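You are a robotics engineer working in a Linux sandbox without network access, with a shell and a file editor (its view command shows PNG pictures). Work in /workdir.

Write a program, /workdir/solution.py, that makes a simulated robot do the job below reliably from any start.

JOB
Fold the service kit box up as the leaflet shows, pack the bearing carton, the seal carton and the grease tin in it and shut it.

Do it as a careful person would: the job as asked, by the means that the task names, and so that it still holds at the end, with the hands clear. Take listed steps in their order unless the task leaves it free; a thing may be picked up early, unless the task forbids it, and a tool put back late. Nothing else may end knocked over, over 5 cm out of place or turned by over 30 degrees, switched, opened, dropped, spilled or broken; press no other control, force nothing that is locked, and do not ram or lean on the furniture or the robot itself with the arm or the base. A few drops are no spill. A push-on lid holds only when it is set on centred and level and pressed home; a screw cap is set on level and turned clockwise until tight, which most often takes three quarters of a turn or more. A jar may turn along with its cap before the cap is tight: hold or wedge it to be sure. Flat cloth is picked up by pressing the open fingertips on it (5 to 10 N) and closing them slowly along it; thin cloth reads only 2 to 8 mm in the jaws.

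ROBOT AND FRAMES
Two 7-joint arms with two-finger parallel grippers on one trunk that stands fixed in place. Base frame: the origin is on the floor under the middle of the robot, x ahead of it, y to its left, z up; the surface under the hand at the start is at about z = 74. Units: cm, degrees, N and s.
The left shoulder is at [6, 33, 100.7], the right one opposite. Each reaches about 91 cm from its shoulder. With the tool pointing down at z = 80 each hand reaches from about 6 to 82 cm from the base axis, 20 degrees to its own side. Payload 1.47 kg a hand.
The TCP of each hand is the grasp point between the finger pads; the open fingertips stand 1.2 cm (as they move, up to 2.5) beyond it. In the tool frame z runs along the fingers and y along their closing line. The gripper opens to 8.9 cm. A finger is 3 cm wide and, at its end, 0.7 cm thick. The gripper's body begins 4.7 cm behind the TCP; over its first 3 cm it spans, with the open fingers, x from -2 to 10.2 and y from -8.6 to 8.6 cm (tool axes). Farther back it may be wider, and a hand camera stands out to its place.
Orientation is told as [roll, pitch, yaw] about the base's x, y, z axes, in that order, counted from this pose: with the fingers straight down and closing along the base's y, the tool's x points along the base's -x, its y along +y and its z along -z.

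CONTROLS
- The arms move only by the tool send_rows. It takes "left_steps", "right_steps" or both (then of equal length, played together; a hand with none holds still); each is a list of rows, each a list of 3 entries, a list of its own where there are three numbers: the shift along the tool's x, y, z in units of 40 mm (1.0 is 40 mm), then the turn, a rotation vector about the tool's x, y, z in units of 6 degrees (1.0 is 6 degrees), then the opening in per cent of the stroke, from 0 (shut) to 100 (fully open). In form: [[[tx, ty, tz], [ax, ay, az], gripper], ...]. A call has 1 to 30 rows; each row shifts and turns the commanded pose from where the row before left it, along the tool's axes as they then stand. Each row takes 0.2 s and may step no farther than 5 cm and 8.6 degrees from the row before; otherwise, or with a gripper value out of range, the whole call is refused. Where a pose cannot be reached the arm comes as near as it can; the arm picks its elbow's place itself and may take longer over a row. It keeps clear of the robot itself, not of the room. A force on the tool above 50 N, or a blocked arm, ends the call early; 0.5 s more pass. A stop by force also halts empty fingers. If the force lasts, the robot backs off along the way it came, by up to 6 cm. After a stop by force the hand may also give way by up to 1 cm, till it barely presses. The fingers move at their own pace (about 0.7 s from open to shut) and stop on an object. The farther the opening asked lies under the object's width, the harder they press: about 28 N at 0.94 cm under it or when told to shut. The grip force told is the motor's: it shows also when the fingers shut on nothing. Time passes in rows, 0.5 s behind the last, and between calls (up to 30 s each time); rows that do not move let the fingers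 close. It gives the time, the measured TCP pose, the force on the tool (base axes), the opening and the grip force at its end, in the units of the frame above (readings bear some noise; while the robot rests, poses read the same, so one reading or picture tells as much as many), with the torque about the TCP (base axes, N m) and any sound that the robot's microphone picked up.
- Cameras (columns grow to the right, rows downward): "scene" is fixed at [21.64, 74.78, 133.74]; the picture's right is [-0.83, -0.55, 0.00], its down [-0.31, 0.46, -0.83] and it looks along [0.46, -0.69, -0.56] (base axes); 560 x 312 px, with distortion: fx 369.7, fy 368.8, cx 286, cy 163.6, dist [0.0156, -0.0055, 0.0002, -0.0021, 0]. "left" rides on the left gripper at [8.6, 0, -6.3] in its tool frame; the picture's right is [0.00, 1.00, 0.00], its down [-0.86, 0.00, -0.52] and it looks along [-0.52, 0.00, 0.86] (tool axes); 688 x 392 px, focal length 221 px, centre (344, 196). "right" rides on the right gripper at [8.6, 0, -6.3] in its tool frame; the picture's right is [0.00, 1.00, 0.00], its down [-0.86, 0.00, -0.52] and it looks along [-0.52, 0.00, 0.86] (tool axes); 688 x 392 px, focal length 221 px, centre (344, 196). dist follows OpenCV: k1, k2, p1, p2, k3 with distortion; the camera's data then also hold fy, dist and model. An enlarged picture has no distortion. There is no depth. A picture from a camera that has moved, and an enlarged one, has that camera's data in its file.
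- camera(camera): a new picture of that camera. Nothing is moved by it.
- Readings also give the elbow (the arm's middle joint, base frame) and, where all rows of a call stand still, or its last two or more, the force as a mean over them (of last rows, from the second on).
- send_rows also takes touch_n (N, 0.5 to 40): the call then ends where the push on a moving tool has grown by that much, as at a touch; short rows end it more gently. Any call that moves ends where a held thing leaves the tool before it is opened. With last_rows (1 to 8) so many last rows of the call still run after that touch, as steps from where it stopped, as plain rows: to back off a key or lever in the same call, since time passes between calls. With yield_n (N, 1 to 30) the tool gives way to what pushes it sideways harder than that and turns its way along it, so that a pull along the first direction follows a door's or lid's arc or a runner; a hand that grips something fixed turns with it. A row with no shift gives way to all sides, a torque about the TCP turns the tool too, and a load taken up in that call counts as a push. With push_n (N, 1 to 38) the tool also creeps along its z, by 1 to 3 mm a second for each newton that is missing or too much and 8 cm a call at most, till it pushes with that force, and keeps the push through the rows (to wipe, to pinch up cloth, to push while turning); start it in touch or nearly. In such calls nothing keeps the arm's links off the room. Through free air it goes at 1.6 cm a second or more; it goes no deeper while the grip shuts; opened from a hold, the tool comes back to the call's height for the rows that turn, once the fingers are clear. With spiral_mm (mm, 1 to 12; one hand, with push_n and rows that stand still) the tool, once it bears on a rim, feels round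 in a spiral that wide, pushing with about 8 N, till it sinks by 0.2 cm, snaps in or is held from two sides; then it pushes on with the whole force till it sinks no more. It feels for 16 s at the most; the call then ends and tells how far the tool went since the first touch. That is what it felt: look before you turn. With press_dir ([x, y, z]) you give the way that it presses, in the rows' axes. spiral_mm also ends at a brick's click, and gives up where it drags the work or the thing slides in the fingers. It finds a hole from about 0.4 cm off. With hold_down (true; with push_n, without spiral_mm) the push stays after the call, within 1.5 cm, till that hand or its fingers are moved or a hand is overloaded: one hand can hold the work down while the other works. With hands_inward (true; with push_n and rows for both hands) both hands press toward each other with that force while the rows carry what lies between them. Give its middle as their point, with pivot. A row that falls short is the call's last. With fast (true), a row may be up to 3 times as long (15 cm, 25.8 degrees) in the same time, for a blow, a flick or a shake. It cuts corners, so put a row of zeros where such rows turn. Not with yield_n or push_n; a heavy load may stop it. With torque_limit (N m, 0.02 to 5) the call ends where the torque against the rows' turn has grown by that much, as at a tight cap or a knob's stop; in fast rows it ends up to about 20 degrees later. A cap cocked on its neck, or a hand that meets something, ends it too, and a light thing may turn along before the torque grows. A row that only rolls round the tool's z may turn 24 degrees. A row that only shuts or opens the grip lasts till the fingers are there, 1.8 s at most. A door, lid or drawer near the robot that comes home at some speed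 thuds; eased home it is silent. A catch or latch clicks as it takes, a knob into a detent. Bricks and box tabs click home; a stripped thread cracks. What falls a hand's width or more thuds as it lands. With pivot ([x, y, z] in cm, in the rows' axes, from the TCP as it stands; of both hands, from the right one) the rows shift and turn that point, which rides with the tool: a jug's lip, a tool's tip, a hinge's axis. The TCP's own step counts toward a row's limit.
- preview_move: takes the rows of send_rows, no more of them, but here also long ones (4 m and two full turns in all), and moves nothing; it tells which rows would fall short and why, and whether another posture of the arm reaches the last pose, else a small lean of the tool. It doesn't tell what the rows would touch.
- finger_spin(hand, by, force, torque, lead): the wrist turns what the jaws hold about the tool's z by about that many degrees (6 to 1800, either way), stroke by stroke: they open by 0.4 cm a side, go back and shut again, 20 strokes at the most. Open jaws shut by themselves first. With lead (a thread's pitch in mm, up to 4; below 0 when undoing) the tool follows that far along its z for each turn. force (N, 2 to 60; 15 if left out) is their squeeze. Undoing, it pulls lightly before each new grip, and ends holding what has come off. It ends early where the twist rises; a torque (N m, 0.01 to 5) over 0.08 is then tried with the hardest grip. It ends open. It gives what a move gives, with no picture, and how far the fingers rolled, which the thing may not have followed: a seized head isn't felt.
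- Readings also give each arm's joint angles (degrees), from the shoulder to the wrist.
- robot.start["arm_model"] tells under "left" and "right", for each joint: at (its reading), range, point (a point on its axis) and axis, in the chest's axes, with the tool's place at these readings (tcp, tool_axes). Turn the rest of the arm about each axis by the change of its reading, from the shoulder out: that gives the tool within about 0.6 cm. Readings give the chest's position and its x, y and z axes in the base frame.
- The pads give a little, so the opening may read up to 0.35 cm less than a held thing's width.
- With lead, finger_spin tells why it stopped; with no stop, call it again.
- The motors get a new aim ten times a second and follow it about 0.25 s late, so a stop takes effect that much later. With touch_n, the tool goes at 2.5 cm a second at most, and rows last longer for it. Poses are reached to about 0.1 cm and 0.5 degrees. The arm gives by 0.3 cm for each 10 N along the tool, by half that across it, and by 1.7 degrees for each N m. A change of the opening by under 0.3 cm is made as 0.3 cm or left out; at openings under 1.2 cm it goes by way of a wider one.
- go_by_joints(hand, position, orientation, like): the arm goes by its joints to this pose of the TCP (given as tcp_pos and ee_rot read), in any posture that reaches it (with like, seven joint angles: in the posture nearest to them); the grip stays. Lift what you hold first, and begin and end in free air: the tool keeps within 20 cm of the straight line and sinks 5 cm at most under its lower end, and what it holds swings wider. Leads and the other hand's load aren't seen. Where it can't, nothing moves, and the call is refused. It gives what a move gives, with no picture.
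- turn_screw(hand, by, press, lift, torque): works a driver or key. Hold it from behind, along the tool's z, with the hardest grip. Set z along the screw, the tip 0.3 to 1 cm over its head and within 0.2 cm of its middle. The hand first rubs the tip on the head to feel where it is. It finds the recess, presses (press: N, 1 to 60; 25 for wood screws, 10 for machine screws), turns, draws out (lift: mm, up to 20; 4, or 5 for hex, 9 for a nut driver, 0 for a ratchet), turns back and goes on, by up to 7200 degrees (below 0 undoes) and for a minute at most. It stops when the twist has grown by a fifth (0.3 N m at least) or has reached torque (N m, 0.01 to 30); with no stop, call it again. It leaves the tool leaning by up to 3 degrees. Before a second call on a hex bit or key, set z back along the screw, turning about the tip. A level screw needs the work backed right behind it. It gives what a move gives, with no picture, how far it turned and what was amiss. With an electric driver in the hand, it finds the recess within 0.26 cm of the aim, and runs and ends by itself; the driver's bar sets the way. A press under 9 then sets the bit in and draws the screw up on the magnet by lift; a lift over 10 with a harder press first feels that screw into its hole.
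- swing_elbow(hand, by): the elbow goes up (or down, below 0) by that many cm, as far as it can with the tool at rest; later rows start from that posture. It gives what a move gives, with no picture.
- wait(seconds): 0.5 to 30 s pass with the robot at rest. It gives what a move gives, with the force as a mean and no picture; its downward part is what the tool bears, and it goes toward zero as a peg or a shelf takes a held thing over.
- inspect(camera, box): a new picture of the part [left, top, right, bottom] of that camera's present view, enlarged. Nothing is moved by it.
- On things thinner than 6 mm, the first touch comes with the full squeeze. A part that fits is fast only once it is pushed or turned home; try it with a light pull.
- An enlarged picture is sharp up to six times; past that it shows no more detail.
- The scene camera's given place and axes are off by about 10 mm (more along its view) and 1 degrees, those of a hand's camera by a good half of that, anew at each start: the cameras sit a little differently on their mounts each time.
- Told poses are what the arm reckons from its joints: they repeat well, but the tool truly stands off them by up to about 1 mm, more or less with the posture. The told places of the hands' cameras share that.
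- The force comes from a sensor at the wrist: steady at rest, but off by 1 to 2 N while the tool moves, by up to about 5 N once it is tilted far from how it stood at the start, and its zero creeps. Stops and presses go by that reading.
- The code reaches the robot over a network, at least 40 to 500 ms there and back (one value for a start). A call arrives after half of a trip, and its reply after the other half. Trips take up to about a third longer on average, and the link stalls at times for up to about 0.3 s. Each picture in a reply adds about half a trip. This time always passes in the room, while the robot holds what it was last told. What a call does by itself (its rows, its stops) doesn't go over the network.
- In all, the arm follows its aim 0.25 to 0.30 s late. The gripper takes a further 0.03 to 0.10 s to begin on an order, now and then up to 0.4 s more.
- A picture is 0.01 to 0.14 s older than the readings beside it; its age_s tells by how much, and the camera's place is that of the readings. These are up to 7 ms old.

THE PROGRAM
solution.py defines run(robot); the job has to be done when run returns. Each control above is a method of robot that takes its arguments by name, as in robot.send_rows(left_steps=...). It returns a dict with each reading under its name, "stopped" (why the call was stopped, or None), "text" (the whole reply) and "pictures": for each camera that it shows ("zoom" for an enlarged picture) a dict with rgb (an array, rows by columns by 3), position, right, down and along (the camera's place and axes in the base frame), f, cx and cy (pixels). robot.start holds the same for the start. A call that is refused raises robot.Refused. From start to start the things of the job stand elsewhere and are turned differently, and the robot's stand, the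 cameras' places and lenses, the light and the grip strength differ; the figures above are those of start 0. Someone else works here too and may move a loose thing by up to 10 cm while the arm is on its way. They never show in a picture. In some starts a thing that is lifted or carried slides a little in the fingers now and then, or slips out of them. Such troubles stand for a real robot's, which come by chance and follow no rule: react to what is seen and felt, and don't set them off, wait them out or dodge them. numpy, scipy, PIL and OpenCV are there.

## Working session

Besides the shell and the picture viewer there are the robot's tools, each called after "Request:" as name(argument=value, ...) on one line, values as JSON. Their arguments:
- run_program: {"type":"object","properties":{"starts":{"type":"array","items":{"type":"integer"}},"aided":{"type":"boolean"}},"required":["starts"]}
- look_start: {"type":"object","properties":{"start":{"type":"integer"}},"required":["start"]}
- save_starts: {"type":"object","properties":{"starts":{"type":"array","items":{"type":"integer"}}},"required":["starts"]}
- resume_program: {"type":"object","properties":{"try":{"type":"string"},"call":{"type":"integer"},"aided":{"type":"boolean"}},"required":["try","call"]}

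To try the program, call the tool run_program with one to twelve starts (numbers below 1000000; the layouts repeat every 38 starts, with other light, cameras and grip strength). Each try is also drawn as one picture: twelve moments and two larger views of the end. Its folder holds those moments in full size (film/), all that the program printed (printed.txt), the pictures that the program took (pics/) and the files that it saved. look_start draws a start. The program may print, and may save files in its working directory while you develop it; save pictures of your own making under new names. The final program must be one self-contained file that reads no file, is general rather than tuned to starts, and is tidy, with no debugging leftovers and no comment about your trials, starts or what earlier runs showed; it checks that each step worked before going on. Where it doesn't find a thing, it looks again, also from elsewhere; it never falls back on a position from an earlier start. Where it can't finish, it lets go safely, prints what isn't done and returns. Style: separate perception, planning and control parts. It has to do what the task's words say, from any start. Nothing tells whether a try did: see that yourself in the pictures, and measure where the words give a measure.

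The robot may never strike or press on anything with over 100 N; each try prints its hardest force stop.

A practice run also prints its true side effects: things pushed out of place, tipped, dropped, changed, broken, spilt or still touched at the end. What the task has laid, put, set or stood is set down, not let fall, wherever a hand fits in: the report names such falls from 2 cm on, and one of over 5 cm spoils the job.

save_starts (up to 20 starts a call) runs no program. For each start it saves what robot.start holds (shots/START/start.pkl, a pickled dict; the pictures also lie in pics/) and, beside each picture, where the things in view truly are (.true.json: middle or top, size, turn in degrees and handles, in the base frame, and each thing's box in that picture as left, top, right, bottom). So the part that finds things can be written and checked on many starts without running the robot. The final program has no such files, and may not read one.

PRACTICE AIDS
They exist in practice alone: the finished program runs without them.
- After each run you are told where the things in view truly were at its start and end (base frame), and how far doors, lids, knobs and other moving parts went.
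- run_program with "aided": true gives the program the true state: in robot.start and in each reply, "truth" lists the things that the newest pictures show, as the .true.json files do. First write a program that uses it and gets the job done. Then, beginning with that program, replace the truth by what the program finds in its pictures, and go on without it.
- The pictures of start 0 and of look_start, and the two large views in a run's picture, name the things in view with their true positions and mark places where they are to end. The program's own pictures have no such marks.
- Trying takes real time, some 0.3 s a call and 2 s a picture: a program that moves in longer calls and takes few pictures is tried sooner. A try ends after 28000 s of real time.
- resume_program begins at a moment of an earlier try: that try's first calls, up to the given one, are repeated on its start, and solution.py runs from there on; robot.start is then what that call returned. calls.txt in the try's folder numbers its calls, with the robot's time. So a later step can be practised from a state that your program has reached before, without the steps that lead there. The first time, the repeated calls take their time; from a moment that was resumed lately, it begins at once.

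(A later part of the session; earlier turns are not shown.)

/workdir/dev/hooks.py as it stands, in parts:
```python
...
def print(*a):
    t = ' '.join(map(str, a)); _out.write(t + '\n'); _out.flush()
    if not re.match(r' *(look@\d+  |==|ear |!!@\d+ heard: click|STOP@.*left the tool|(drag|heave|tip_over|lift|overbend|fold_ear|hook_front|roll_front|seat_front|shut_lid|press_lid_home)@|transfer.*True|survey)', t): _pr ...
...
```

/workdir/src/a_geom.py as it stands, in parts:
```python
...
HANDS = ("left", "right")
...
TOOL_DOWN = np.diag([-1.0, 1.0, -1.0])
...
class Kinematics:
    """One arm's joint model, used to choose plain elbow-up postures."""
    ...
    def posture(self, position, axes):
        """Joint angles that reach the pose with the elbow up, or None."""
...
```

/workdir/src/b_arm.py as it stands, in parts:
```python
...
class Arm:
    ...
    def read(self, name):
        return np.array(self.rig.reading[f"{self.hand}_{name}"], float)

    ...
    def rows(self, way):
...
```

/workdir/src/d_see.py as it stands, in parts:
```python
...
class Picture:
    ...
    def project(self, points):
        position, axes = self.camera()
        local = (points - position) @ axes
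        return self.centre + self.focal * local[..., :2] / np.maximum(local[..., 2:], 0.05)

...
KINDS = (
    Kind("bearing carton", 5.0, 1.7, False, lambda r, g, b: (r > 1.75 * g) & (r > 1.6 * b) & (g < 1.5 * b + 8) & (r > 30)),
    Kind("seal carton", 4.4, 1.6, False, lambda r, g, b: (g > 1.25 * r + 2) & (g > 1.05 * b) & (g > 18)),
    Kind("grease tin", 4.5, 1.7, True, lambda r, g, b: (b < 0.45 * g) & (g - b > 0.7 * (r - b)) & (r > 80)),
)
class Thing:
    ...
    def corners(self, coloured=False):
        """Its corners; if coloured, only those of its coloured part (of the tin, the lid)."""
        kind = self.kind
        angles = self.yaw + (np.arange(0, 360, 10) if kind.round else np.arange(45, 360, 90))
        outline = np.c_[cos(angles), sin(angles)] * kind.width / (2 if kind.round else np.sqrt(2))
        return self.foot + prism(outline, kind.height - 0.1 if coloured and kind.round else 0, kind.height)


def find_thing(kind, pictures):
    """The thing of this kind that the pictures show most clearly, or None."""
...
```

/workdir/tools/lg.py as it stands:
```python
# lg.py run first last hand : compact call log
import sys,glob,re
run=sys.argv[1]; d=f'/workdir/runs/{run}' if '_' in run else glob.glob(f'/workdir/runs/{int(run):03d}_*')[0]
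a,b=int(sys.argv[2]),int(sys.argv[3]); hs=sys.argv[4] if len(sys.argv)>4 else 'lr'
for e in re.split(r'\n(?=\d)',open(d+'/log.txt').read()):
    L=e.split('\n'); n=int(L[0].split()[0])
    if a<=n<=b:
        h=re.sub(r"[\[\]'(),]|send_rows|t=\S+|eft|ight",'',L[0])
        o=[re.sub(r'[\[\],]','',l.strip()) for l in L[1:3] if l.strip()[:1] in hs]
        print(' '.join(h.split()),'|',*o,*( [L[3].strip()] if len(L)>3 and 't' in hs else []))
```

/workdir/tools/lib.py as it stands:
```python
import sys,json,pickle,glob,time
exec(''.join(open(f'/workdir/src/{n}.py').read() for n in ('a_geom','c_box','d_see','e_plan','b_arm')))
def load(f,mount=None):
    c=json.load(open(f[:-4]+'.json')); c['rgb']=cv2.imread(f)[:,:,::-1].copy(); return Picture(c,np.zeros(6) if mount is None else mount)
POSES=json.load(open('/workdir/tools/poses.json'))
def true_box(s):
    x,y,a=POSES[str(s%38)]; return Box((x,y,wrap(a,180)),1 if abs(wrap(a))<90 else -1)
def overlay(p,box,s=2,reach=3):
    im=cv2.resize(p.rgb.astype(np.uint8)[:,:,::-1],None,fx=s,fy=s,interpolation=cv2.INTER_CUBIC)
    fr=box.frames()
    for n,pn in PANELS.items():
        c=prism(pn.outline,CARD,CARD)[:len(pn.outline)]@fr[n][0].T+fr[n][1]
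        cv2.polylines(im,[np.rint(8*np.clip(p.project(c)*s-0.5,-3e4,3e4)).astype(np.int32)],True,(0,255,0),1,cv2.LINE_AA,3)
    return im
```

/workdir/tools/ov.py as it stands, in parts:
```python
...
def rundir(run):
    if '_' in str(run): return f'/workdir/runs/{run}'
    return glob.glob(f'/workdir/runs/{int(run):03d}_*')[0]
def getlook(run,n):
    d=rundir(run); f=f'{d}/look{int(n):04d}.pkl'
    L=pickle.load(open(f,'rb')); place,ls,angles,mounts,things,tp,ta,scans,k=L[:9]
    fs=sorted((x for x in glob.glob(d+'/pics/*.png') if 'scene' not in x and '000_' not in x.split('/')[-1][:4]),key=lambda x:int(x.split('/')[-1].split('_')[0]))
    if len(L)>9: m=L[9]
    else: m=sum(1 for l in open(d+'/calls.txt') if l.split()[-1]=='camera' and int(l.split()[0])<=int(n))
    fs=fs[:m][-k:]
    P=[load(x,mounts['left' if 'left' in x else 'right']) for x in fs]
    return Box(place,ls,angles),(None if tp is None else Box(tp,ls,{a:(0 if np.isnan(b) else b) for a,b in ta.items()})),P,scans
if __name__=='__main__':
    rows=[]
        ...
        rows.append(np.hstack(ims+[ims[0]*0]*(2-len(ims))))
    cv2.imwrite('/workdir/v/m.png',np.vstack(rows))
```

```bash
cd /workdir; cp solution.py dev/sol_062.py; python3 tools/lg.py 062_start26 637 643 l; echo; python3 tools/lg.py 062_start15 330 340 lr; echo;  python3 tools/lg.py 062_start23 436 452 lr; python3 tools/lg.py 062_start15 441 445 lr
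```

```text
637 l 3 | l p=50.97 -1.01 80.74 r=-0.1 25.0 92.8 F=-1.5 0.6 5.9 w=0.0
638 l 3 | l p=51.02 -1.13 80.72 r=-0.1 25.0 92.8 F=-4.1 1.5 10.9 w=0.0
639 l 3 | l p=51.02 -1.19 80.71 r=-0.3 25.1 92.7 F=-4.9 1.5 15.3 w=0.0
640 l 6 | l p=50.93 -1.12 81.25 r=0.1 25.0 92.9 F=-0.8 -1.6 -1.4 w=0.0
641 l 5 | l p=52.01 -9.11 82.57 r=-0.7 20.3 92.7 F=-4.7 25.9 -5.1 w=0.0
642 l 12 touch_n 8.0 stopped in row 6 l hand: the force on the tool changed by as much | l p=52.09 -9.46 81.94 r=-1.6 22.3 92.0 F=-1.1 -0.9 -1.1 w=0.0
643 l 4 | l p=52.05 -9.18 83.15 r=-1.0 20.9 92.5 F=1.2 -0.7 -8.7 w=0.0

331 l 2 | l p=42.4 25.99 94.0 r=0.1 0.1 -89.9 F=0.1 -0.3 -0.9 w=0.0 r p=42.45 -25.91 94.02 r=0.0 -0.1 90.2 F=0.6 0.2 0.1 w=8.89
332 go_by_joints l 0 | l p=31.21 13.23 86.0 r=7.2 -16.3 -91.3 F=0.1 0.1 -0.5 w=0.0 r p=42.44 -25.9 94.02 r=0.0 -0.1 90.2 F=0.6 0.0 0.1 w=8.89
335 l 5 | l p=31.25 13.3 77.71 r=7.1 -16.4 -91.3 F=-0.3 0.1 -0.8 w=0.0 r p=42.44 -25.91 94.01 r=-0.1 -0.1 90.2 F=0.4 0.2 0.0 w=8.89
336 l 6 touch_n 3.0 stopped in row 4 l hand: the force on the tool changed by as much | l p=31.34 13.2 77.03 r=7.1 -16.3 -91.3 F=-1.2 0.6 2.9 w=0.0 r p=42.44 -25.91 94.02 r=0.0 -0.1 90.2 F=0.7 0.2 0.2 w=8.89
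337 l 4 stopped in row 3 l hand: the force on the tool passed its limit a | l p=32.2 12.55 76.93 r=5.9 -12.1 -89.4 F=-1.3 -0.5 4.5 w=0.0 r p=42.44 -25.92 94.02 r=0.0 -0.1 90.2 F=0.7 0.1 0.1 w=8.89
338 l 2 push_n np.float6421.807447969755223 stopped in row 2 l hand: the force on the tool passed its limit a | l p=32.14 12.54 76.94 r=6.2 -12.1 -89.6 F=-0.1 -1.2 2.7 w=0.0 r p=42.43 -25.92 94.02 r=0.0 -0.1 90.2 F=0.2 0.2 -0.1 w=8.89
340 r 2 | l p=32.04 12.64 77.16 r=6.2 -12.2 -89.6 F=0.1 -0.4 -0.5 w=0.0 r p=42.45 -25.91 94.02 r=0.0 -0.1 90.2 F=0.3 0.4 -0.2 w=4.05

436 r 2 | l p=40.44 25.45 94.02 r=0.0 0.0 -90.0 F=0.1 0.3 0.1 w=8.88 r p=40.47 -26.49 94.01 r=0.0 -0.1 90.1 F=0.4 -0.8 -1.0 w=0.0
437 go_by_joints r 0 | l p=40.44 25.44 94.02 r=0.0 0.0 -90.0 F=0.2 0.2 0.1 w=8.88 r p=30.52 -14.13 86.02 r=-7.0 -16.3 94.4 F=1.4 0.6 -0.1 w=0.0
440 r 5 | l p=40.43 25.45 94.02 r=0.0 0.0 -90.0 F=0.2 0.3 0.1 w=8.88 r p=30.62 -14.16 77.75 r=-7.1 -16.5 94.4 F=1.0 0.4 -0.2 w=0.0
441 r 6 touch_n 3.0 stopped in row 5 r hand: the force on the tool changed by as muc | l p=40.43 25.45 94.02 r=0.0 0.0 -90.0 F=0.1 0.4 0.0 w=8.88 r p=30.69 -14.12 77.06 r=-7.2 -16.4 94.4 F=1.9 0.9 1.9 w=0.0
442 r 4 stopped in row 4 r hand: the force on the tool passed its limit | l p=40.46 25.47 94.0 r=0.0 0.0 -90.0 F=0.2 0.3 -0.2 w=8.88 r p=30.64 -14.13 77.01 r=-7.3 -16.2 94.5 F=1.6 0.9 1.6 w=0.0
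443 r 2 push_n np.float6421.69480243392052 stopped in row 2 r hand: the force on the tool passed its limit | l p=40.45 25.47 94.01 r=0.0 0.0 -90.0 F=0.2 0.4 0.3 w=8.88 r p=30.53 -14.19 76.99 r=-7.6 -16.1 94.4 F=-0.9 0.4 6.0 w=0.0
445 l 2 | l p=40.46 25.45 94.01 r=0.0 0.0 -90.0 F=0.0 0.3 0.0 w=4.0 r p=30.48 -14.31 77.26 r=-7.7 -16.5 94.5 F=1.2 0.6 -0.5 w=0.0
446 go_by_joints l 0 | l p=47.14 13.42 84.03 r=0.1 -19.9 -177.6 F=0.2 0.2 0.4 w=4.0 r p=30.48 -14.32 77.26 r=-7.7 -16.5 94.5 F=1.2 0.6 -0.5 w=0.0
447 l 7 | l p=47.07 13.45 78.31 r=0.0 -20.0 -177.7 F=0.1 0.4 0.1 w=4.0 r p=30.48 -14.31 77.26 r=-7.7 -16.5 94.5 F=1.2 0.6 -0.4 w=0.0
448 l 6 | l p=47.09 13.46 78.39 r=0.0 -19.9 -177.7 F=0.1 0.7 0.1 w=0.96 r p=30.48 -14.31 77.26 r=-7.7 -16.5 94.5 F=1.2 0.5 -0.6 w=0.0
449 l 17 | l p=41.46 13.28 87.29 r=0.0 17.2 -177.5 F=1.8 2.8 1.3 w=0.96 r p=30.49 -14.28 77.3 r=-7.8 -16.3 94.5 F=-1.1 -1.7 8.9 w=0.0
450 r 10 stopped in row 3 r hand: the force on the tool passed its limit | l p=41.31 13.21 87.23 r=-0.3 17.1 -177.5 F=1.6 0.1 0.6 w=0.96 r p=30.72 -14.08 77.0 r=-6.8 -12.3 93.0 F=-16.1 -8.9 37.9 w=0.0
451 l 17 | l p=46.99 13.57 78.35 r=-0.3 -19.7 -177.3 F=2.2 2.2 1.4 w=0.96 r p=30.8 -14.1 77.0 r=-7.0 -12.7 93.1 F=-1.6 -0.2 3.9 w=0.0
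452 l 11 | l p=46.95 13.51 85.28 r=-0.3 -19.9 -177.2 F=0.3 0.3 -0.1 w=4.0 r p=30.8 -14.11 76.99 r=-7.0 -12.7 93.1 F=-0.1 0.7 2.2 w=0.0
441 go_by_joints r 0 | l p=44.5 24.29 76.58 r=19.3 0.2 178.8 F=0.0 0.1 24.1 w=0.0 r p=34.72 -6.07 84.0 r=0.0 -19.9 88.6 F=0.7 0.1 0.0 w=3.96
442 r 7 | l p=44.5 24.29 76.58 r=19.3 0.1 178.8 F=-0.3 0.3 24.0 w=0.0 r p=34.72 -6.04 78.37 r=0.0 -20.1 88.6 F=0.8 -0.1 0.7 w=3.96
443 r 6 | l p=44.5 24.28 76.58 r=19.3 0.1 178.8 F=0.0 0.3 23.8 w=0.0 r p=34.68 -6.08 78.33 r=0.2 -20.0 88.6 F=0.5 0.5 0.3 w=0.29
444 r 20 stopped in row 20 l hand: the force on the tool passed its limit | l p=44.58 24.23 76.71 r=19.3 0.2 178.7 F=-1.6 2.0 4.3 w=0.0 r p=35.06 1.92 95.33 r=0.4 20.4 87.9 F=0.3 -1.9 1.3 w=0.29
445 l 10 | l p=44.52 24.25 86.17 r=19.2 0.0 178.6 F=-0.5 0.3 -0.2 w=0.0 r p=34.99 2.01 95.21 r=0.4 20.1 88.1 F=0.3 -0.5 -0.1 w=0.29
```

```bash
cd /workdir; cat > /tmp/t10.py <<'EOF'
exec(open('/workdir/tools/lib.py').read())
st=pickle.load(open('/workdir/shots/15/start.pkl','rb'))
K={h[0]:Kinematics(st['arm_model'][h],np.array(st['chest position']),st['chest axes']) for h in HANDS}
for run in sys.argv[1:]:
  print('\n#',run); last=None
  for e in re.split(r'\n(?=\d)',open(f'/workdir/runs/{run}/log.txt').read()):
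    L=e.split('\n'); n=int(L[0].split()[0])
    for l in L[1:3]:
        h=l.strip()[0]
        if {'l':'left','r':'right'}[h] not in L[0].split(' stopped')[0]: continue
        p,r=[np.array(eval(x)) for x in re.findall(r'\[.*?\]',l)[:2]]
        if p[0]>45 or p[2]>84 or last is not None and np.linalg.norm(p-last)<2: continue
        last=p
        R=Rotation.from_euler('xyz',r,degrees=True).as_matrix()@TOOL_DOWN
        j=K[h].posture(p,R)
        if j is None or abs(j[5])<24 or abs(j[6])>160: print(n,h,p.round(),None if j is None else j.round().astype(int))
EOF
python3 /tmp/t10.py 062_start15 062_start23; grep -h "STOP@450\|STOP@337" runs/062*/dev.txt; sed -n 1,3p /dev/null
```

```text
# 062_start15
25 l [32.  2. 78.] [ 41   6  11 152  25  10 132]
27 l [37. 14. 77.] [ 26   3   4 154  37  20  84]
27 r [36. -8. 77.] [ 29   7  10 150  34  16  98]
44 r [31. -6. 77.] [ 48   2  -1 153  -8  22 143]
80 l [42. -3. 78.] [ 19  21  24 133  30  15 105]
107 l [31. -6. 78.] [ 28  15  28 143  25   8 122]
132 l [42. -3. 78.] [ 16  21  27 133  27  14 106]
139 r [36. -9. 80.] [ 36  -2   3 155 -32  17 156]
140 r [33. -9. 82.] [ 33  -9  11 160 -26  20 155]
213 l [32. -3. 78.] [  9  14  43 151  10  -3 129]
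218 r [ 33. -11.  79.] [ 37  -4   3 159 -12  20 140]
229 r [ 33. -10.  78.] [ 48  -2  -3 159  78  11  58]
259 l [33. -2. 84.] [ 51   0   0 147  65  20  82]
260 l [33. -2. 78.] [ 42  11  10 143  84  16  63]
278 l [42. -2. 78.] [ 17  22  25 132  29  16 103]
335 l [31. 13. 78.] [ 81  -9 -41 169  40   3  90]
417 r [ 37. -13.  78.] [ 27  -1   2 158 -61  11  90]
442 r [35. -6. 78.] [ 37   4   6 151  53  17  84]
460 r [44. 11. 78.] [ 25  31  22 119  22  16 114]
467 l [39. 17. 79.] [ 18  -3   7 160 -30  11 143]
468 l [36. 17. 81.] [ 15 -13  15 167 -19  13 136]
521 r [39. -7. 78.] [ 26   9  11 146  30  19 101]
523 l [39. 14. 78.] [ 22   5   6 150  33  22  86]
525 l [36. 14. 77.] [ 29   2   3 156  39  18  88]
525 r [37. -8. 77.] [ 28   7  10 149  34  18  96]
640 l [42. -1. 82.] [ 24  12  16 135  44  23 -89]
642 l [42. -1. 82.] [ 25  12  15 134  43  23 -88]
653 l [42. -9. 83.] [ 32  20  16 122  21  24 -62]
679 l [42. -1. 82.] [ 24  12  17 134  43  23 -89]
681 l [42. -1. 82.] [ 23  13  18 134  43  22 -89]
689 l [42. -9. 83.] [ 32  20  16 122  21  24 -61]
715 l [42. -1. 82.] [ 24  13  17 134  43  23 -88]
717 l [42. -1. 81.] [ 23  13  18 134  43  22 -88]
725 l [ 42. -10.  83.] [ 32  21  16 122  20  24 -60]

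# 062_start23
32 r [ 27. -21.  77.] [  30  -16    0  174    0   22 -136]
34 r [ 30. -38.  78.] [  -4  -20  -10  174   -8   26 -172]
72 l [29. 28. 80.] [  12  -27    0  175    0   32 -168]
73 l [29. 28. 77.] [  12  -18    0  176    0   22 -168]
75 l [30. 36. 78.] [ -8 -21   1 175   1  26 172]
89 l [38.  2. 78.] [ 37  11   8 146   9   9 159]
93 l [35.  8. 77.] [ 31   6   8 151  35  17  95]
93 r [ 35. -14.  77.] [ 33   0   1 158  40  18  88]
108 l [36.  7. 78.] [ 34   5   8 151  33  15 109]
112 l [35.  8. 77.] [ 31   6   9 151  34  18  96]
112 r [ 35. -13.  77.] [ 32   1   2 157  41  17  86]
127 l [35.  8. 78.] [ 35   4   6 152  36  17 100]
129 r [ 36. -14.  78.] [ 29   1   1 155  37  21  84]
131 l [35.  8. 77.] [ 31   6   9 151  36  18  94]
131 r [ 35. -14.  77.] [ 32   1   1 157  42  18  85]
148 l [29.  5. 77.] [ 51   2  -1 153  -8  22 150]
180 r [40.  2. 78.] [ 19  19  24 134  34  16  98]
207 r [29.  4. 78.] [ 29  12  30 146  34   9 113]
232 r [41.  2. 78.] [ 19  19  24 134  33  16  99]
239 l [34.  8. 80.] [ 38  -3   4 156 -33  18 164]
240 l [31.  8. 81.] [ 36 -10  11 160 -27  22 163]
301 r [31.  2. 84.] [ 64  -4  -7 153  37  11 108]
310 r [31.  2. 78.] [ 20  11  40 150  57   0  88]
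315 l [31. 10. 79.] [ 40  -6   3 160 -13  21 147]
332 l [31.  9. 78.] [ 55  -3  -3 160  83   8  61]
362 r [31.  1. 84.] [ 55  -3  -4 150  64  21  81]
363 r [31.  1. 78.] [ 45   8   7 146  84  18  60]
381 r [41.  2. 78.] [ 18  20  25 134  32  17  98]
440 r [ 31. -14.  78.] [ 79 -13 -44 172  27   3  95]
522 l [34. 12. 78.] [ 28  -4   7 161 -59  13  94]
546 l [32.  5. 84.] [ 57 -11 -13 157  31  22 109]
547 l [32.  5. 78.] [ 46   2   3 154  57  14  86]
565 l [ 42. -11.  78.] [ 25  29  25 123  19  13 120]
572 r [ 36. -17.  79.] [ 11  -8  15 166 -25   9 139]
573 r [ 33. -18.  81.] [ 18 -18  15 171 -14  13 133]
623 l [32.  9. 84.] [ 69 -21 -35 165  56  19  74]
669 r [ 30. -38.  80.] [  -2  -25  -13  173  -10   32 -172]
670 r [ 30. -38.  77.] [  -1  -16  -14  174  -10   22 -172]
672 r [ 28. -27.  79.] [  16  -30    0  178    0   32 -163]
687 r [ 28. -27.  77.] [  17  -20    0  178    0   23 -159]
702 l [30. 36. 80.] [ -8 -26   1 174   1  32 172]
703 l [30. 36. 77.] [ -8 -16   1 175   1  22 172]
746 l [37.  8. 80.] [  42    2   -1  149  -17   22 -123]
   STOP@337 stopped in row 3 (left hand): the force on the tool passed its limit at 116 N (the readings are from after the
   STOP@450 stopped in row 3 (right hand): the force on the tool passed its limit at 142 N (the readings are from after th
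```

```bash
cd /workdir; python3 tools/lg.py 062_start0 49 56 r | cut -c1-170; python3 tools/lg.py 062_start4 49 56 r| cut -c1-170; python3 tools/lg.py 062_start10 546 555 r| cut -c1-170;  python3 tools/lg.py 062_start23 705 748 l| cut -c1-150; python3 tools/lg.py 062_start4 561 566 r| cut -c1-170; python3 tools/lg.py 062_start4 612 617 l| cut -c1-170; python3 - <<'EOF'
import pickle,glob
for r,a,b in (('062_start0',20,95),('062_start4',20,95),('062_start4',530,640),('062_start10',540,580),('062_start23',690,760)):
    for f in sorted(glob.glob(f'/workdir/runs/{r}/look*')):
        n=int(f[-8:-4])
        if a<=n<=b: print(r[4:],n,*[(k[0],*v[0][:2].round(1).tolist(),round(v[1])) for k,v in pickle.load(open(f,'rb'))[4].items()])
EOF
```

```text
49 go_by_joints r 0 | r p=60.2 -33.33 89.49 r=0.2 0.3 14.7 F=0.2 -0.2 -0.1 w=8.84
51 r 4 | r p=60.38 -33.18 79.58 r=0.1 0.0 15.3 F=0.1 0.0 0.2 w=6.43
52 r 8 touch_n 6.0 | r p=60.34 -33.21 76.65 r=0.1 0.1 15.3 F=0.2 0.2 0.0 w=6.43
53 r 5 | r p=60.34 -33.21 76.65 r=0.1 0.0 15.3 F=0.1 0.0 -0.2 w=3.84
54 r 2 touch_n 2.5 stopped in row 2 r hand: the force on the tool changed by as muc | r p=60.36 -33.19 76.44 r=0.1 0.0 15.3 F=0.3 0.2 0.3 w=3.84
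55 r 4 | r p=60.36 -33.19 76.44 r=0.1 0.0 15.3 F=0.3 0.1 -0.1 w=5.36
56 r 5 | r p=60.3 -33.16 89.46 r=0.1 0.0 15.3 F=0.1 0.2 -0.6 w=5.36
49 go_by_joints r 0 | r p=71.43 -20.28 89.17 r=0.1 0.1 33.6 F=-0.2 0.4 -0.2 w=8.89
51 r 4 | r p=71.23 -20.49 79.62 r=0.1 0.0 33.7 F=-0.2 -0.2 0.4 w=6.4
52 r 8 touch_n 6.0 | r p=71.28 -20.49 76.66 r=0.1 0.0 33.7 F=0.0 0.1 -0.1 w=6.4
53 r 5 | r p=71.29 -20.47 76.62 r=0.1 0.0 33.7 F=-0.3 -0.1 0.3 w=3.8
54 r 1 touch_n 2.5 | r p=71.28 -20.47 76.48 r=0.1 0.0 33.7 F=-0.2 0.1 0.4 w=3.8
55 r 4 | r p=71.28 -20.46 76.39 r=0.1 0.0 33.7 F=-0.1 -0.1 0.2 w=5.28
56 r 5 | r p=71.3 -20.45 89.47 r=0.1 0.0 33.7 F=-0.1 0.2 0.4 w=5.28
548 go_by_joints r 0 | r p=65.96 -35.96 89.61 r=0.2 -0.2 28.3 F=-0.6 0.1 0.6 w=8.88
550 r 4 | r p=65.99 -36.06 79.49 r=0.2 0.0 27.5 F=-0.4 -0.1 0.3 w=6.96
551 r 8 touch_n 6.0 | r p=65.99 -36.09 76.8 r=0.3 0.0 27.5 F=-1.4 -0.6 3.5 w=7.0
552 r 5 | r p=65.95 -36.06 76.52 r=-0.1 0.1 27.5 F=-0.6 0.2 0.6 w=4.4
553 r 1 touch_n 2.5 | r p=65.97 -36.05 76.42 r=-0.1 0.1 27.5 F=-0.5 0.2 0.5 w=4.4
554 r 4 | r p=65.97 -36.06 76.43 r=-0.1 0.1 27.5 F=-0.3 -0.1 0.7 w=5.88
555 r 5 | r p=65.96 -36.04 89.38 r=-0.1 0.1 27.5 F=-0.9 -0.1 0.2 w=5.88
705 l 26 | l p=40.88 1.56 81.22 r=-0.1 0.1 2.6 F=0.8 -0.6 -0.3 w=4.44
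706 l 25 touch_n 2.5 stopped in row 25 l hand: the force on the tool changed by as muc | l p=40.79 1.48 76.92 r=-0.1 0.1 2.1 F=0.9 -0.8 0.5 w=4.44
707 l 4 | l p=40.79 1.48 76.92 r=-0.1 0.1 2.1 F=0.8 -0.5 0.3 w=5.44
708 l 5 | l p=40.82 1.43 89.86 r=0.0 0.1 2.1 F=0.7 -0.5 0.1 w=5.44
709 l 2 | l p=40.83 1.43 89.87 r=0.0 0.1 2.1 F=0.7 -0.4 0.2 w=8.88
710 go_by_joints l 0 | l p=40.94 24.83 94.06 r=0.0 0.0 -90.1 F=0.7 -0.5 0.4 w=8.88
711 l 6 | l p=40.67 10.89 94.01 r=0.0 0.0 -90.0 F=0.7 -0.3 0.3 w=0.0
714 l 2 | l p=40.67 10.88 94.01 r=0.0 0.0 -90.0 F=0.7 -0.4 0.2 w=8.88
715 go_by_joints l 0 | l p=36.9 9.25 89.5 r=-0.1 0.1 -3.1 F=0.7 -0.4 0.4 w=8.88
717 l 2 | l p=36.8 9.24 91.07 r=-0.1 0.0 -3.0 F=0.7 -0.4 0.2 w=8.88
718 go_by_joints l 0 | l p=37.23 7.46 89.79 r=0.0 0.1 2.1 F=0.8 -0.3 0.4 w=8.88
720 l 5 | l p=37.18 7.54 101.98 r=0.0 0.1 2.1 F=0.9 -0.4 0.1 w=8.88
721 go_by_joints l 0 | l p=43.97 36.02 101.97 r=-0.1 0.0 0.0 F=0.8 -0.2 0.3 w=8.88
722 r 3 | l p=43.97 36.01 101.97 r=-0.1 0.0 -0.1 F=0.8 -0.3 0.3 w=8.88
723 go_by_joints r 0 | l p=43.97 36.01 101.98 r=-0.1 -0.1 -0.1 F=0.7 -0.4 0.2 w=8.88
726 go_by_joints l 0 | l p=46.02 15.94 101.99 r=-0.2 0.1 -90.0 F=0.9 -0.3 0.1 w=8.88
727 go_by_joints r 0 | l p=46.01 16.03 101.96 r=-0.1 0.0 -89.8 F=0.8 -0.1 0.3 w=8.88
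730 go_by_joints r 0 | l p=46.02 15.98 101.95 r=-0.2 0.0 -89.8 F=1.0 0.0 0.2 w=8.88
731 go_by_joints l 0 | l p=36.43 6.91 89.62 r=-0.2 -10.1 3.9 F=0.9 -0.3 0.4 w=8.88
733 l 5 | l p=36.43 6.95 102.03 r=0.0 -10.1 3.9 F=1.0 -0.4 0.4 w=8.88
734 go_by_joints l 0 | l p=43.98 36.05 101.99 r=0.1 -0.1 0.0 F=0.8 -0.3 0.3 w=8.88
735 r 3 | l p=43.99 36.03 101.98 r=0.1 0.0 -0.1 F=0.7 -0.5 0.4 w=8.88
736 go_by_joints r 0 | l p=43.99 36.03 101.99 r=0.1 -0.1 -0.1 F=1.0 -0.5 0.2 w=8.88
739 go_by_joints l 0 | l p=46.0 15.91 102.03 r=-0.2 0.2 -90.1 F=0.9 -0.4 0.2 w=8.88
740 go_by_joints r 0 | l p=45.99 15.99 102.04 r=-0.2 0.1 -89.8 F=1.0 -0.4 0.3 w=8.88
743 go_by_joints r 0 | l p=45.98 15.95 102.05 r=-0.2 0.1 -89.9 F=0.9 -0.4 0.1 w=8.88
744 go_by_joints l 0 | l p=36.38 6.94 89.63 r=0.1 -9.9 3.0 F=0.9 -0.3 0.2 w=8.88
746 l 4 | l p=37.17 7.62 80.01 r=-0.1 -9.9 1.7 F=0.9 -0.3 0.5 w=7.0
747 l 8 touch_n 6.0 stopped in row 5 l hand: the force on the tool changed by as much | l p=37.19 7.5 79.19 r=0.1 -9.9 1.7 F=1.2 -0.2 1.4 w=7.0
748 l 4 | l p=37.14 7.58 89.18 r=-0.1 -10.0 1.7 F=1.1 -0.3 0.1 w=7.0
561 r 8 touch_n 6.0 | r p=76.1 -27.82 76.92 r=0.2 -9.8 32.8 F=0.3 0.3 0.6 w=6.4
562 r 5 | r p=76.18 -27.78 76.97 r=0.2 -9.9 32.7 F=0.8 0.0 2.4 w=4.32
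563 r 30 stopped in row 12 r hand: the held thing l the tool; the comm | r p=73.67 -13.74 79.32 r=-0.1 -9.9 9.0 F=-0.2 0.5 0.4 w=3.8
564 r 14 touch_n 2.5 | r p=73.74 -13.78 76.65 r=-0.1 -9.8 9.0 F=-0.1 -0.3 0.2 w=3.8
565 r 4 | r p=73.74 -13.78 76.65 r=-0.1 -9.8 9.0 F=-0.1 -0.3 0.2 w=5.28
566 r 5 | r p=73.72 -13.75 89.51 r=-0.2 -9.8 9.0 F=-0.3 0.1 0.1 w=5.28
612 l 8 touch_n 6.0 | l p=65.92 46.0 76.69 r=0.2 0.0 0.2 F=-1.3 -0.1 1.4 w=6.47
613 l 5 | l p=65.93 46.0 76.66 r=0.1 0.0 0.2 F=-2.4 -0.3 4.3 w=4.45
614 l 29 stopped in row 16 l hand: the held thing l the tool; the comma | l p=59.67 21.28 81.37 r=0.0 -0.1 -0.1 F=-1.2 0.2 1.3 w=3.85
615 l 25 touch_n 2.5 stopped in row 25 l hand: the force on the tool changed by as muc | l p=59.65 21.3 76.46 r=-0.1 0.0 -0.2 F=-0.9 0.0 1.6 w=3.85
616 l 4 | l p=59.65 21.29 76.46 r=-0.1 -0.1 -0.2 F=-1.0 -0.1 1.4 w=5.36
617 l 5 | l p=59.66 21.23 89.53 r=-0.1 -0.1 -0.2 F=-1.0 -0.1 1.7 w=5.36
start0 28 ('b', 74.1, -20.0, 89) ('s', 60.8, -33.5, 14) ('g', 65.7, 46.3, -2)
start0 48 ('b', 66.1, -43.9, 89) ('s', 60.2, -33.4, 15) ('g', 65.7, 46.3, -2)
start0 60 ('b', 66.1, -43.9, 89) ('s', 60.4, -33.2, 15) ('g', 65.7, 46.3, -2)
start0 80 ('b', 66.1, -43.9, 89) ('s', 56.4, -39.0, 20) ('g', 65.7, 46.3, -2)
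start0 86 ('b', 66.1, -43.9, 89) ('s', 56.4, -39.0, 20) ('g', 65.7, 46.3, -2)
start0 95 ('b', 66.1, -43.9, 89) ('s', 56.4, -39.0, 20) ('g', 65.7, 46.3, -2)
start4 28 ('b', 73.3, -5.1, 72) ('s', 72.3, -20.8, 31) ('g', 73.3, 5.9, -4)
start4 48 ('b', 65.9, -36.0, 72) ('s', 71.5, -20.3, 32) ('g', 73.3, 5.9, -4)
start4 60 ('b', 65.9, -36.0, 72) ('s', 71.3, -20.5, 34) ('g', 73.3, 5.9, -4)
start4 80 ('b', 65.9, -36.0, 72) ('s', 76.7, -27.6, 34) ('g', 73.5, 5.8, -5)
start4 86 ('b', 65.9, -36.0, 72) ('s', 76.7, -27.6, 34) ('g', 65.8, 45.8, -5)
start4 95 ('b', 65.9, -36.0, 72) ('s', 76.7, -27.6, 34) ('g', 65.8, 45.8, -5)
start4 536 ('b', 65.9, -36.0, 72) ('s', 76.7, -27.6, 34) ('g', 65.8, 45.8, -5)
start4 551 ('b', 66.1, -36.0, 72) ('s', 76.7, -27.6, 34) ('g', 65.8, 45.8, -5)
start4 572 ('b', 51.4, 9.0, 2) ('s', 76.4, -27.6, 33) ('g', 65.6, 45.9, 10)
start4 602 ('b', 51.3, 8.9, 3) ('s', 75.9, -21.0, 24) ('g', 65.7, 45.8, -1)
start4 623 ('b', 51.6, 9.0, 92) ('s', 58.8, 8.7, 89) ('g', 65.9, 46.0, 2)
start4 638 ('b', 51.5, 9.1, 2) ('s', 58.8, 8.8, 89) ('g', 61.1, 28.5, -4)
start10 547 ('b', 66.3, -36.4, 28) ('s', 54.3, -37.0, 20) ('g', 58.2, 37.9, 21)
start10 560 ('b', 66.0, -36.0, 28) ('s', 54.3, -37.0, 20) ('g', 58.2, 37.9, 21)
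start10 578 ('b', 61.5, -30.5, 29) ('s', 54.0, -36.0, 20) ('g', 58.3, 37.8, 0)
start23 698 ('b', 37.1, 7.6, 95) ('s', 27.5, -26.6, 85) ('g', 29.9, 36.1, 3)
start23 713 ('b', 36.9, 7.1, 94) ('s', 44.3, 7.2, 93) ('g', 30.0, 36.0, 12)
start23 753 ('b', 37.6, 7.6, 2) ('s', 44.2, 7.2, 3) ('g', 40.8, 1.3, 5)
start23 756 ('b', 36.9, 7.2, 94) ('s', 44.2, 7.2, 93) ('g', 40.8, 1.3, 5)
```

```bash
cd /workdir; cat > /tmp/t11.py <<'EOF'
exec(open('/workdir/tools/ov.py').read().split("if __name__")[0])
def pics(run,calls):
    d=rundir(run); fs=sorted((x for x in glob.glob(d+'/pics/*.png') if 'scene' not in x and '000_' not in x.split('/')[-1][:4]),key=lambda x:int(x.split('/')[-1].split('_')[0]))
    cams=[int(l.split()[0]) for l in open(d+'/calls.txt') if l.split()[-1]=='camera']
    M=pickle.load(open(sorted(glob.glob(d+'/look*'))[0],'rb'))[3]
    return [load(f,M['left' if 'left' in f else 'right']) for f in (fs[cams.index(c)] for c in calls)]
if __name__=='__main__':
  ims=[]
  for p in pics(sys.argv[1],list(map(int,sys.argv[2:]))):
    im=p.rgb.astype(np.uint8)[:,:,::-1].copy(); out=[]
    for k in KINDS:
        t=find_thing(k,[p]); out.append(None if t is None else t.foot.round(1).tolist())
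        if t: cv2.polylines(im,[cv2.convexHull(np.rint(p.project(t.corners())).astype(np.int32))],True,(255,0,255),1)
    print(out); ims.append(im)
  ims+=[ims[0]*0]*(len(ims)%2)
  cv2.imwrite('/workdir/v/m.png',np.vstack([np.hstack(ims[i:i+2]) for i in range(0,len(ims),2)]))
EOF
cp /tmp/t11.py tools/th.py; python3 tools/th.py 062_start23 712 713 716 719
```

```text
[None, [44.2, 7.2, 74.2], [40.8, 1.3, 74.2]]
[[36.9, 9.2, 74.0], None, [40.8, 2.0, 74.2]]
[[37.2, 7.5, 74.3], [44.5, 7.6, 74.1], [40.8, 1.4, 74.3]]
[None, [44.5, 7.7, 74.2], [40.9, 1.4, 74.3]]
```

View /workdir/v/m.png

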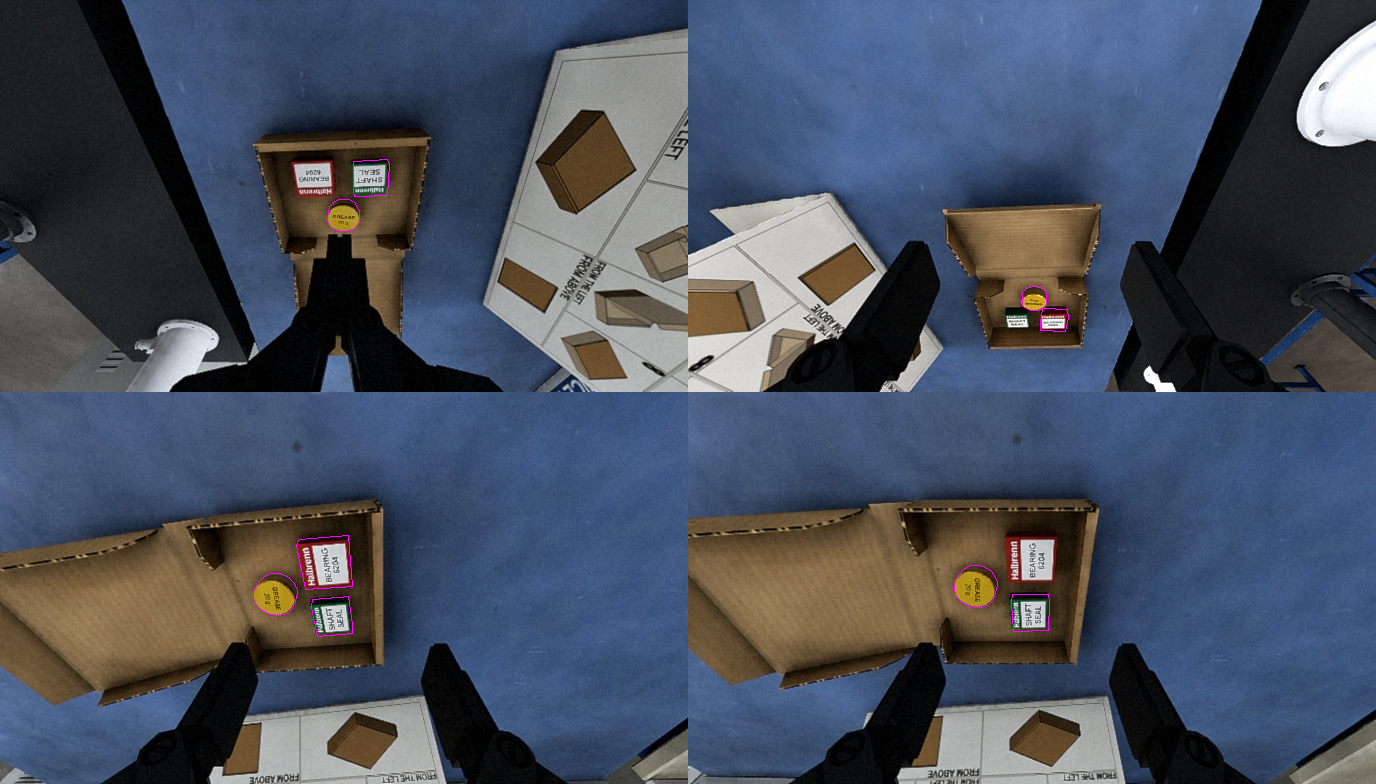

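```bash
cd /workdir; cat > /tmp/t12.py <<'EOF'
exec(open('/workdir/tools/th.py').read().split("if __name__=='__main__':\n  ims")[0])
P=pics('062_start23',[712,713,719]); rows=[]
for p,(x,y) in zip(P,((270,140),(300,270),(290,120))):
    im=p.rgb.astype(np.uint8)[:,:,::-1].copy(); m=np.zeros_like(im)
    for i,k in enumerate(KINDS): m[k.colour(*cv2.split(p.rgb))]=[(0,0,255),(0,255,0),(0,255,255)][i]
    m[~(p.table|p.card)&(m.sum(2)==0)]=90
    rows.append(np.vstack([cv2.resize(a[y:y+100,x:x+120],None,fx=3.5,fy=3.5,interpolation=cv2.INTER_NEAREST) for a in (np.uint8(255*(im/255)**0.6),m)]))
cv2.imwrite('/workdir/v/m.png',np.hstack(rows))
p=P[2]; print(p.rgb[135:175:3,345].astype(int).tolist()); print(p.rgb[165,312:375:3].astype(int).tolist())
EOF
python3 /tmp/t12.py
```

```text
[[22, 14, 2], [25, 15, 8], [21, 2, 2], [49, 0, 0], [127, 84, 84], [205, 207, 212], [202, 208, 209], [117, 122, 122], [111, 114, 116], [101, 103, 107], [220, 225, 228], [208, 210, 215], [122, 126, 127], [94, 98, 101]]
[[84, 62, 39], [92, 70, 45], [97, 36, 23], [127, 23, 22], [149, 109, 109], [157, 119, 119], [116, 24, 23], [200, 173, 172], [207, 211, 212], [201, 205, 210], [213, 217, 221], [220, 225, 228], [207, 209, 212], [121, 124, 129], [82, 85, 84], [205, 207, 209], [197, 198, 202], [199, 202, 206], [88, 17, 19], [37, 13, 3], [29, 19, 8]]
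```

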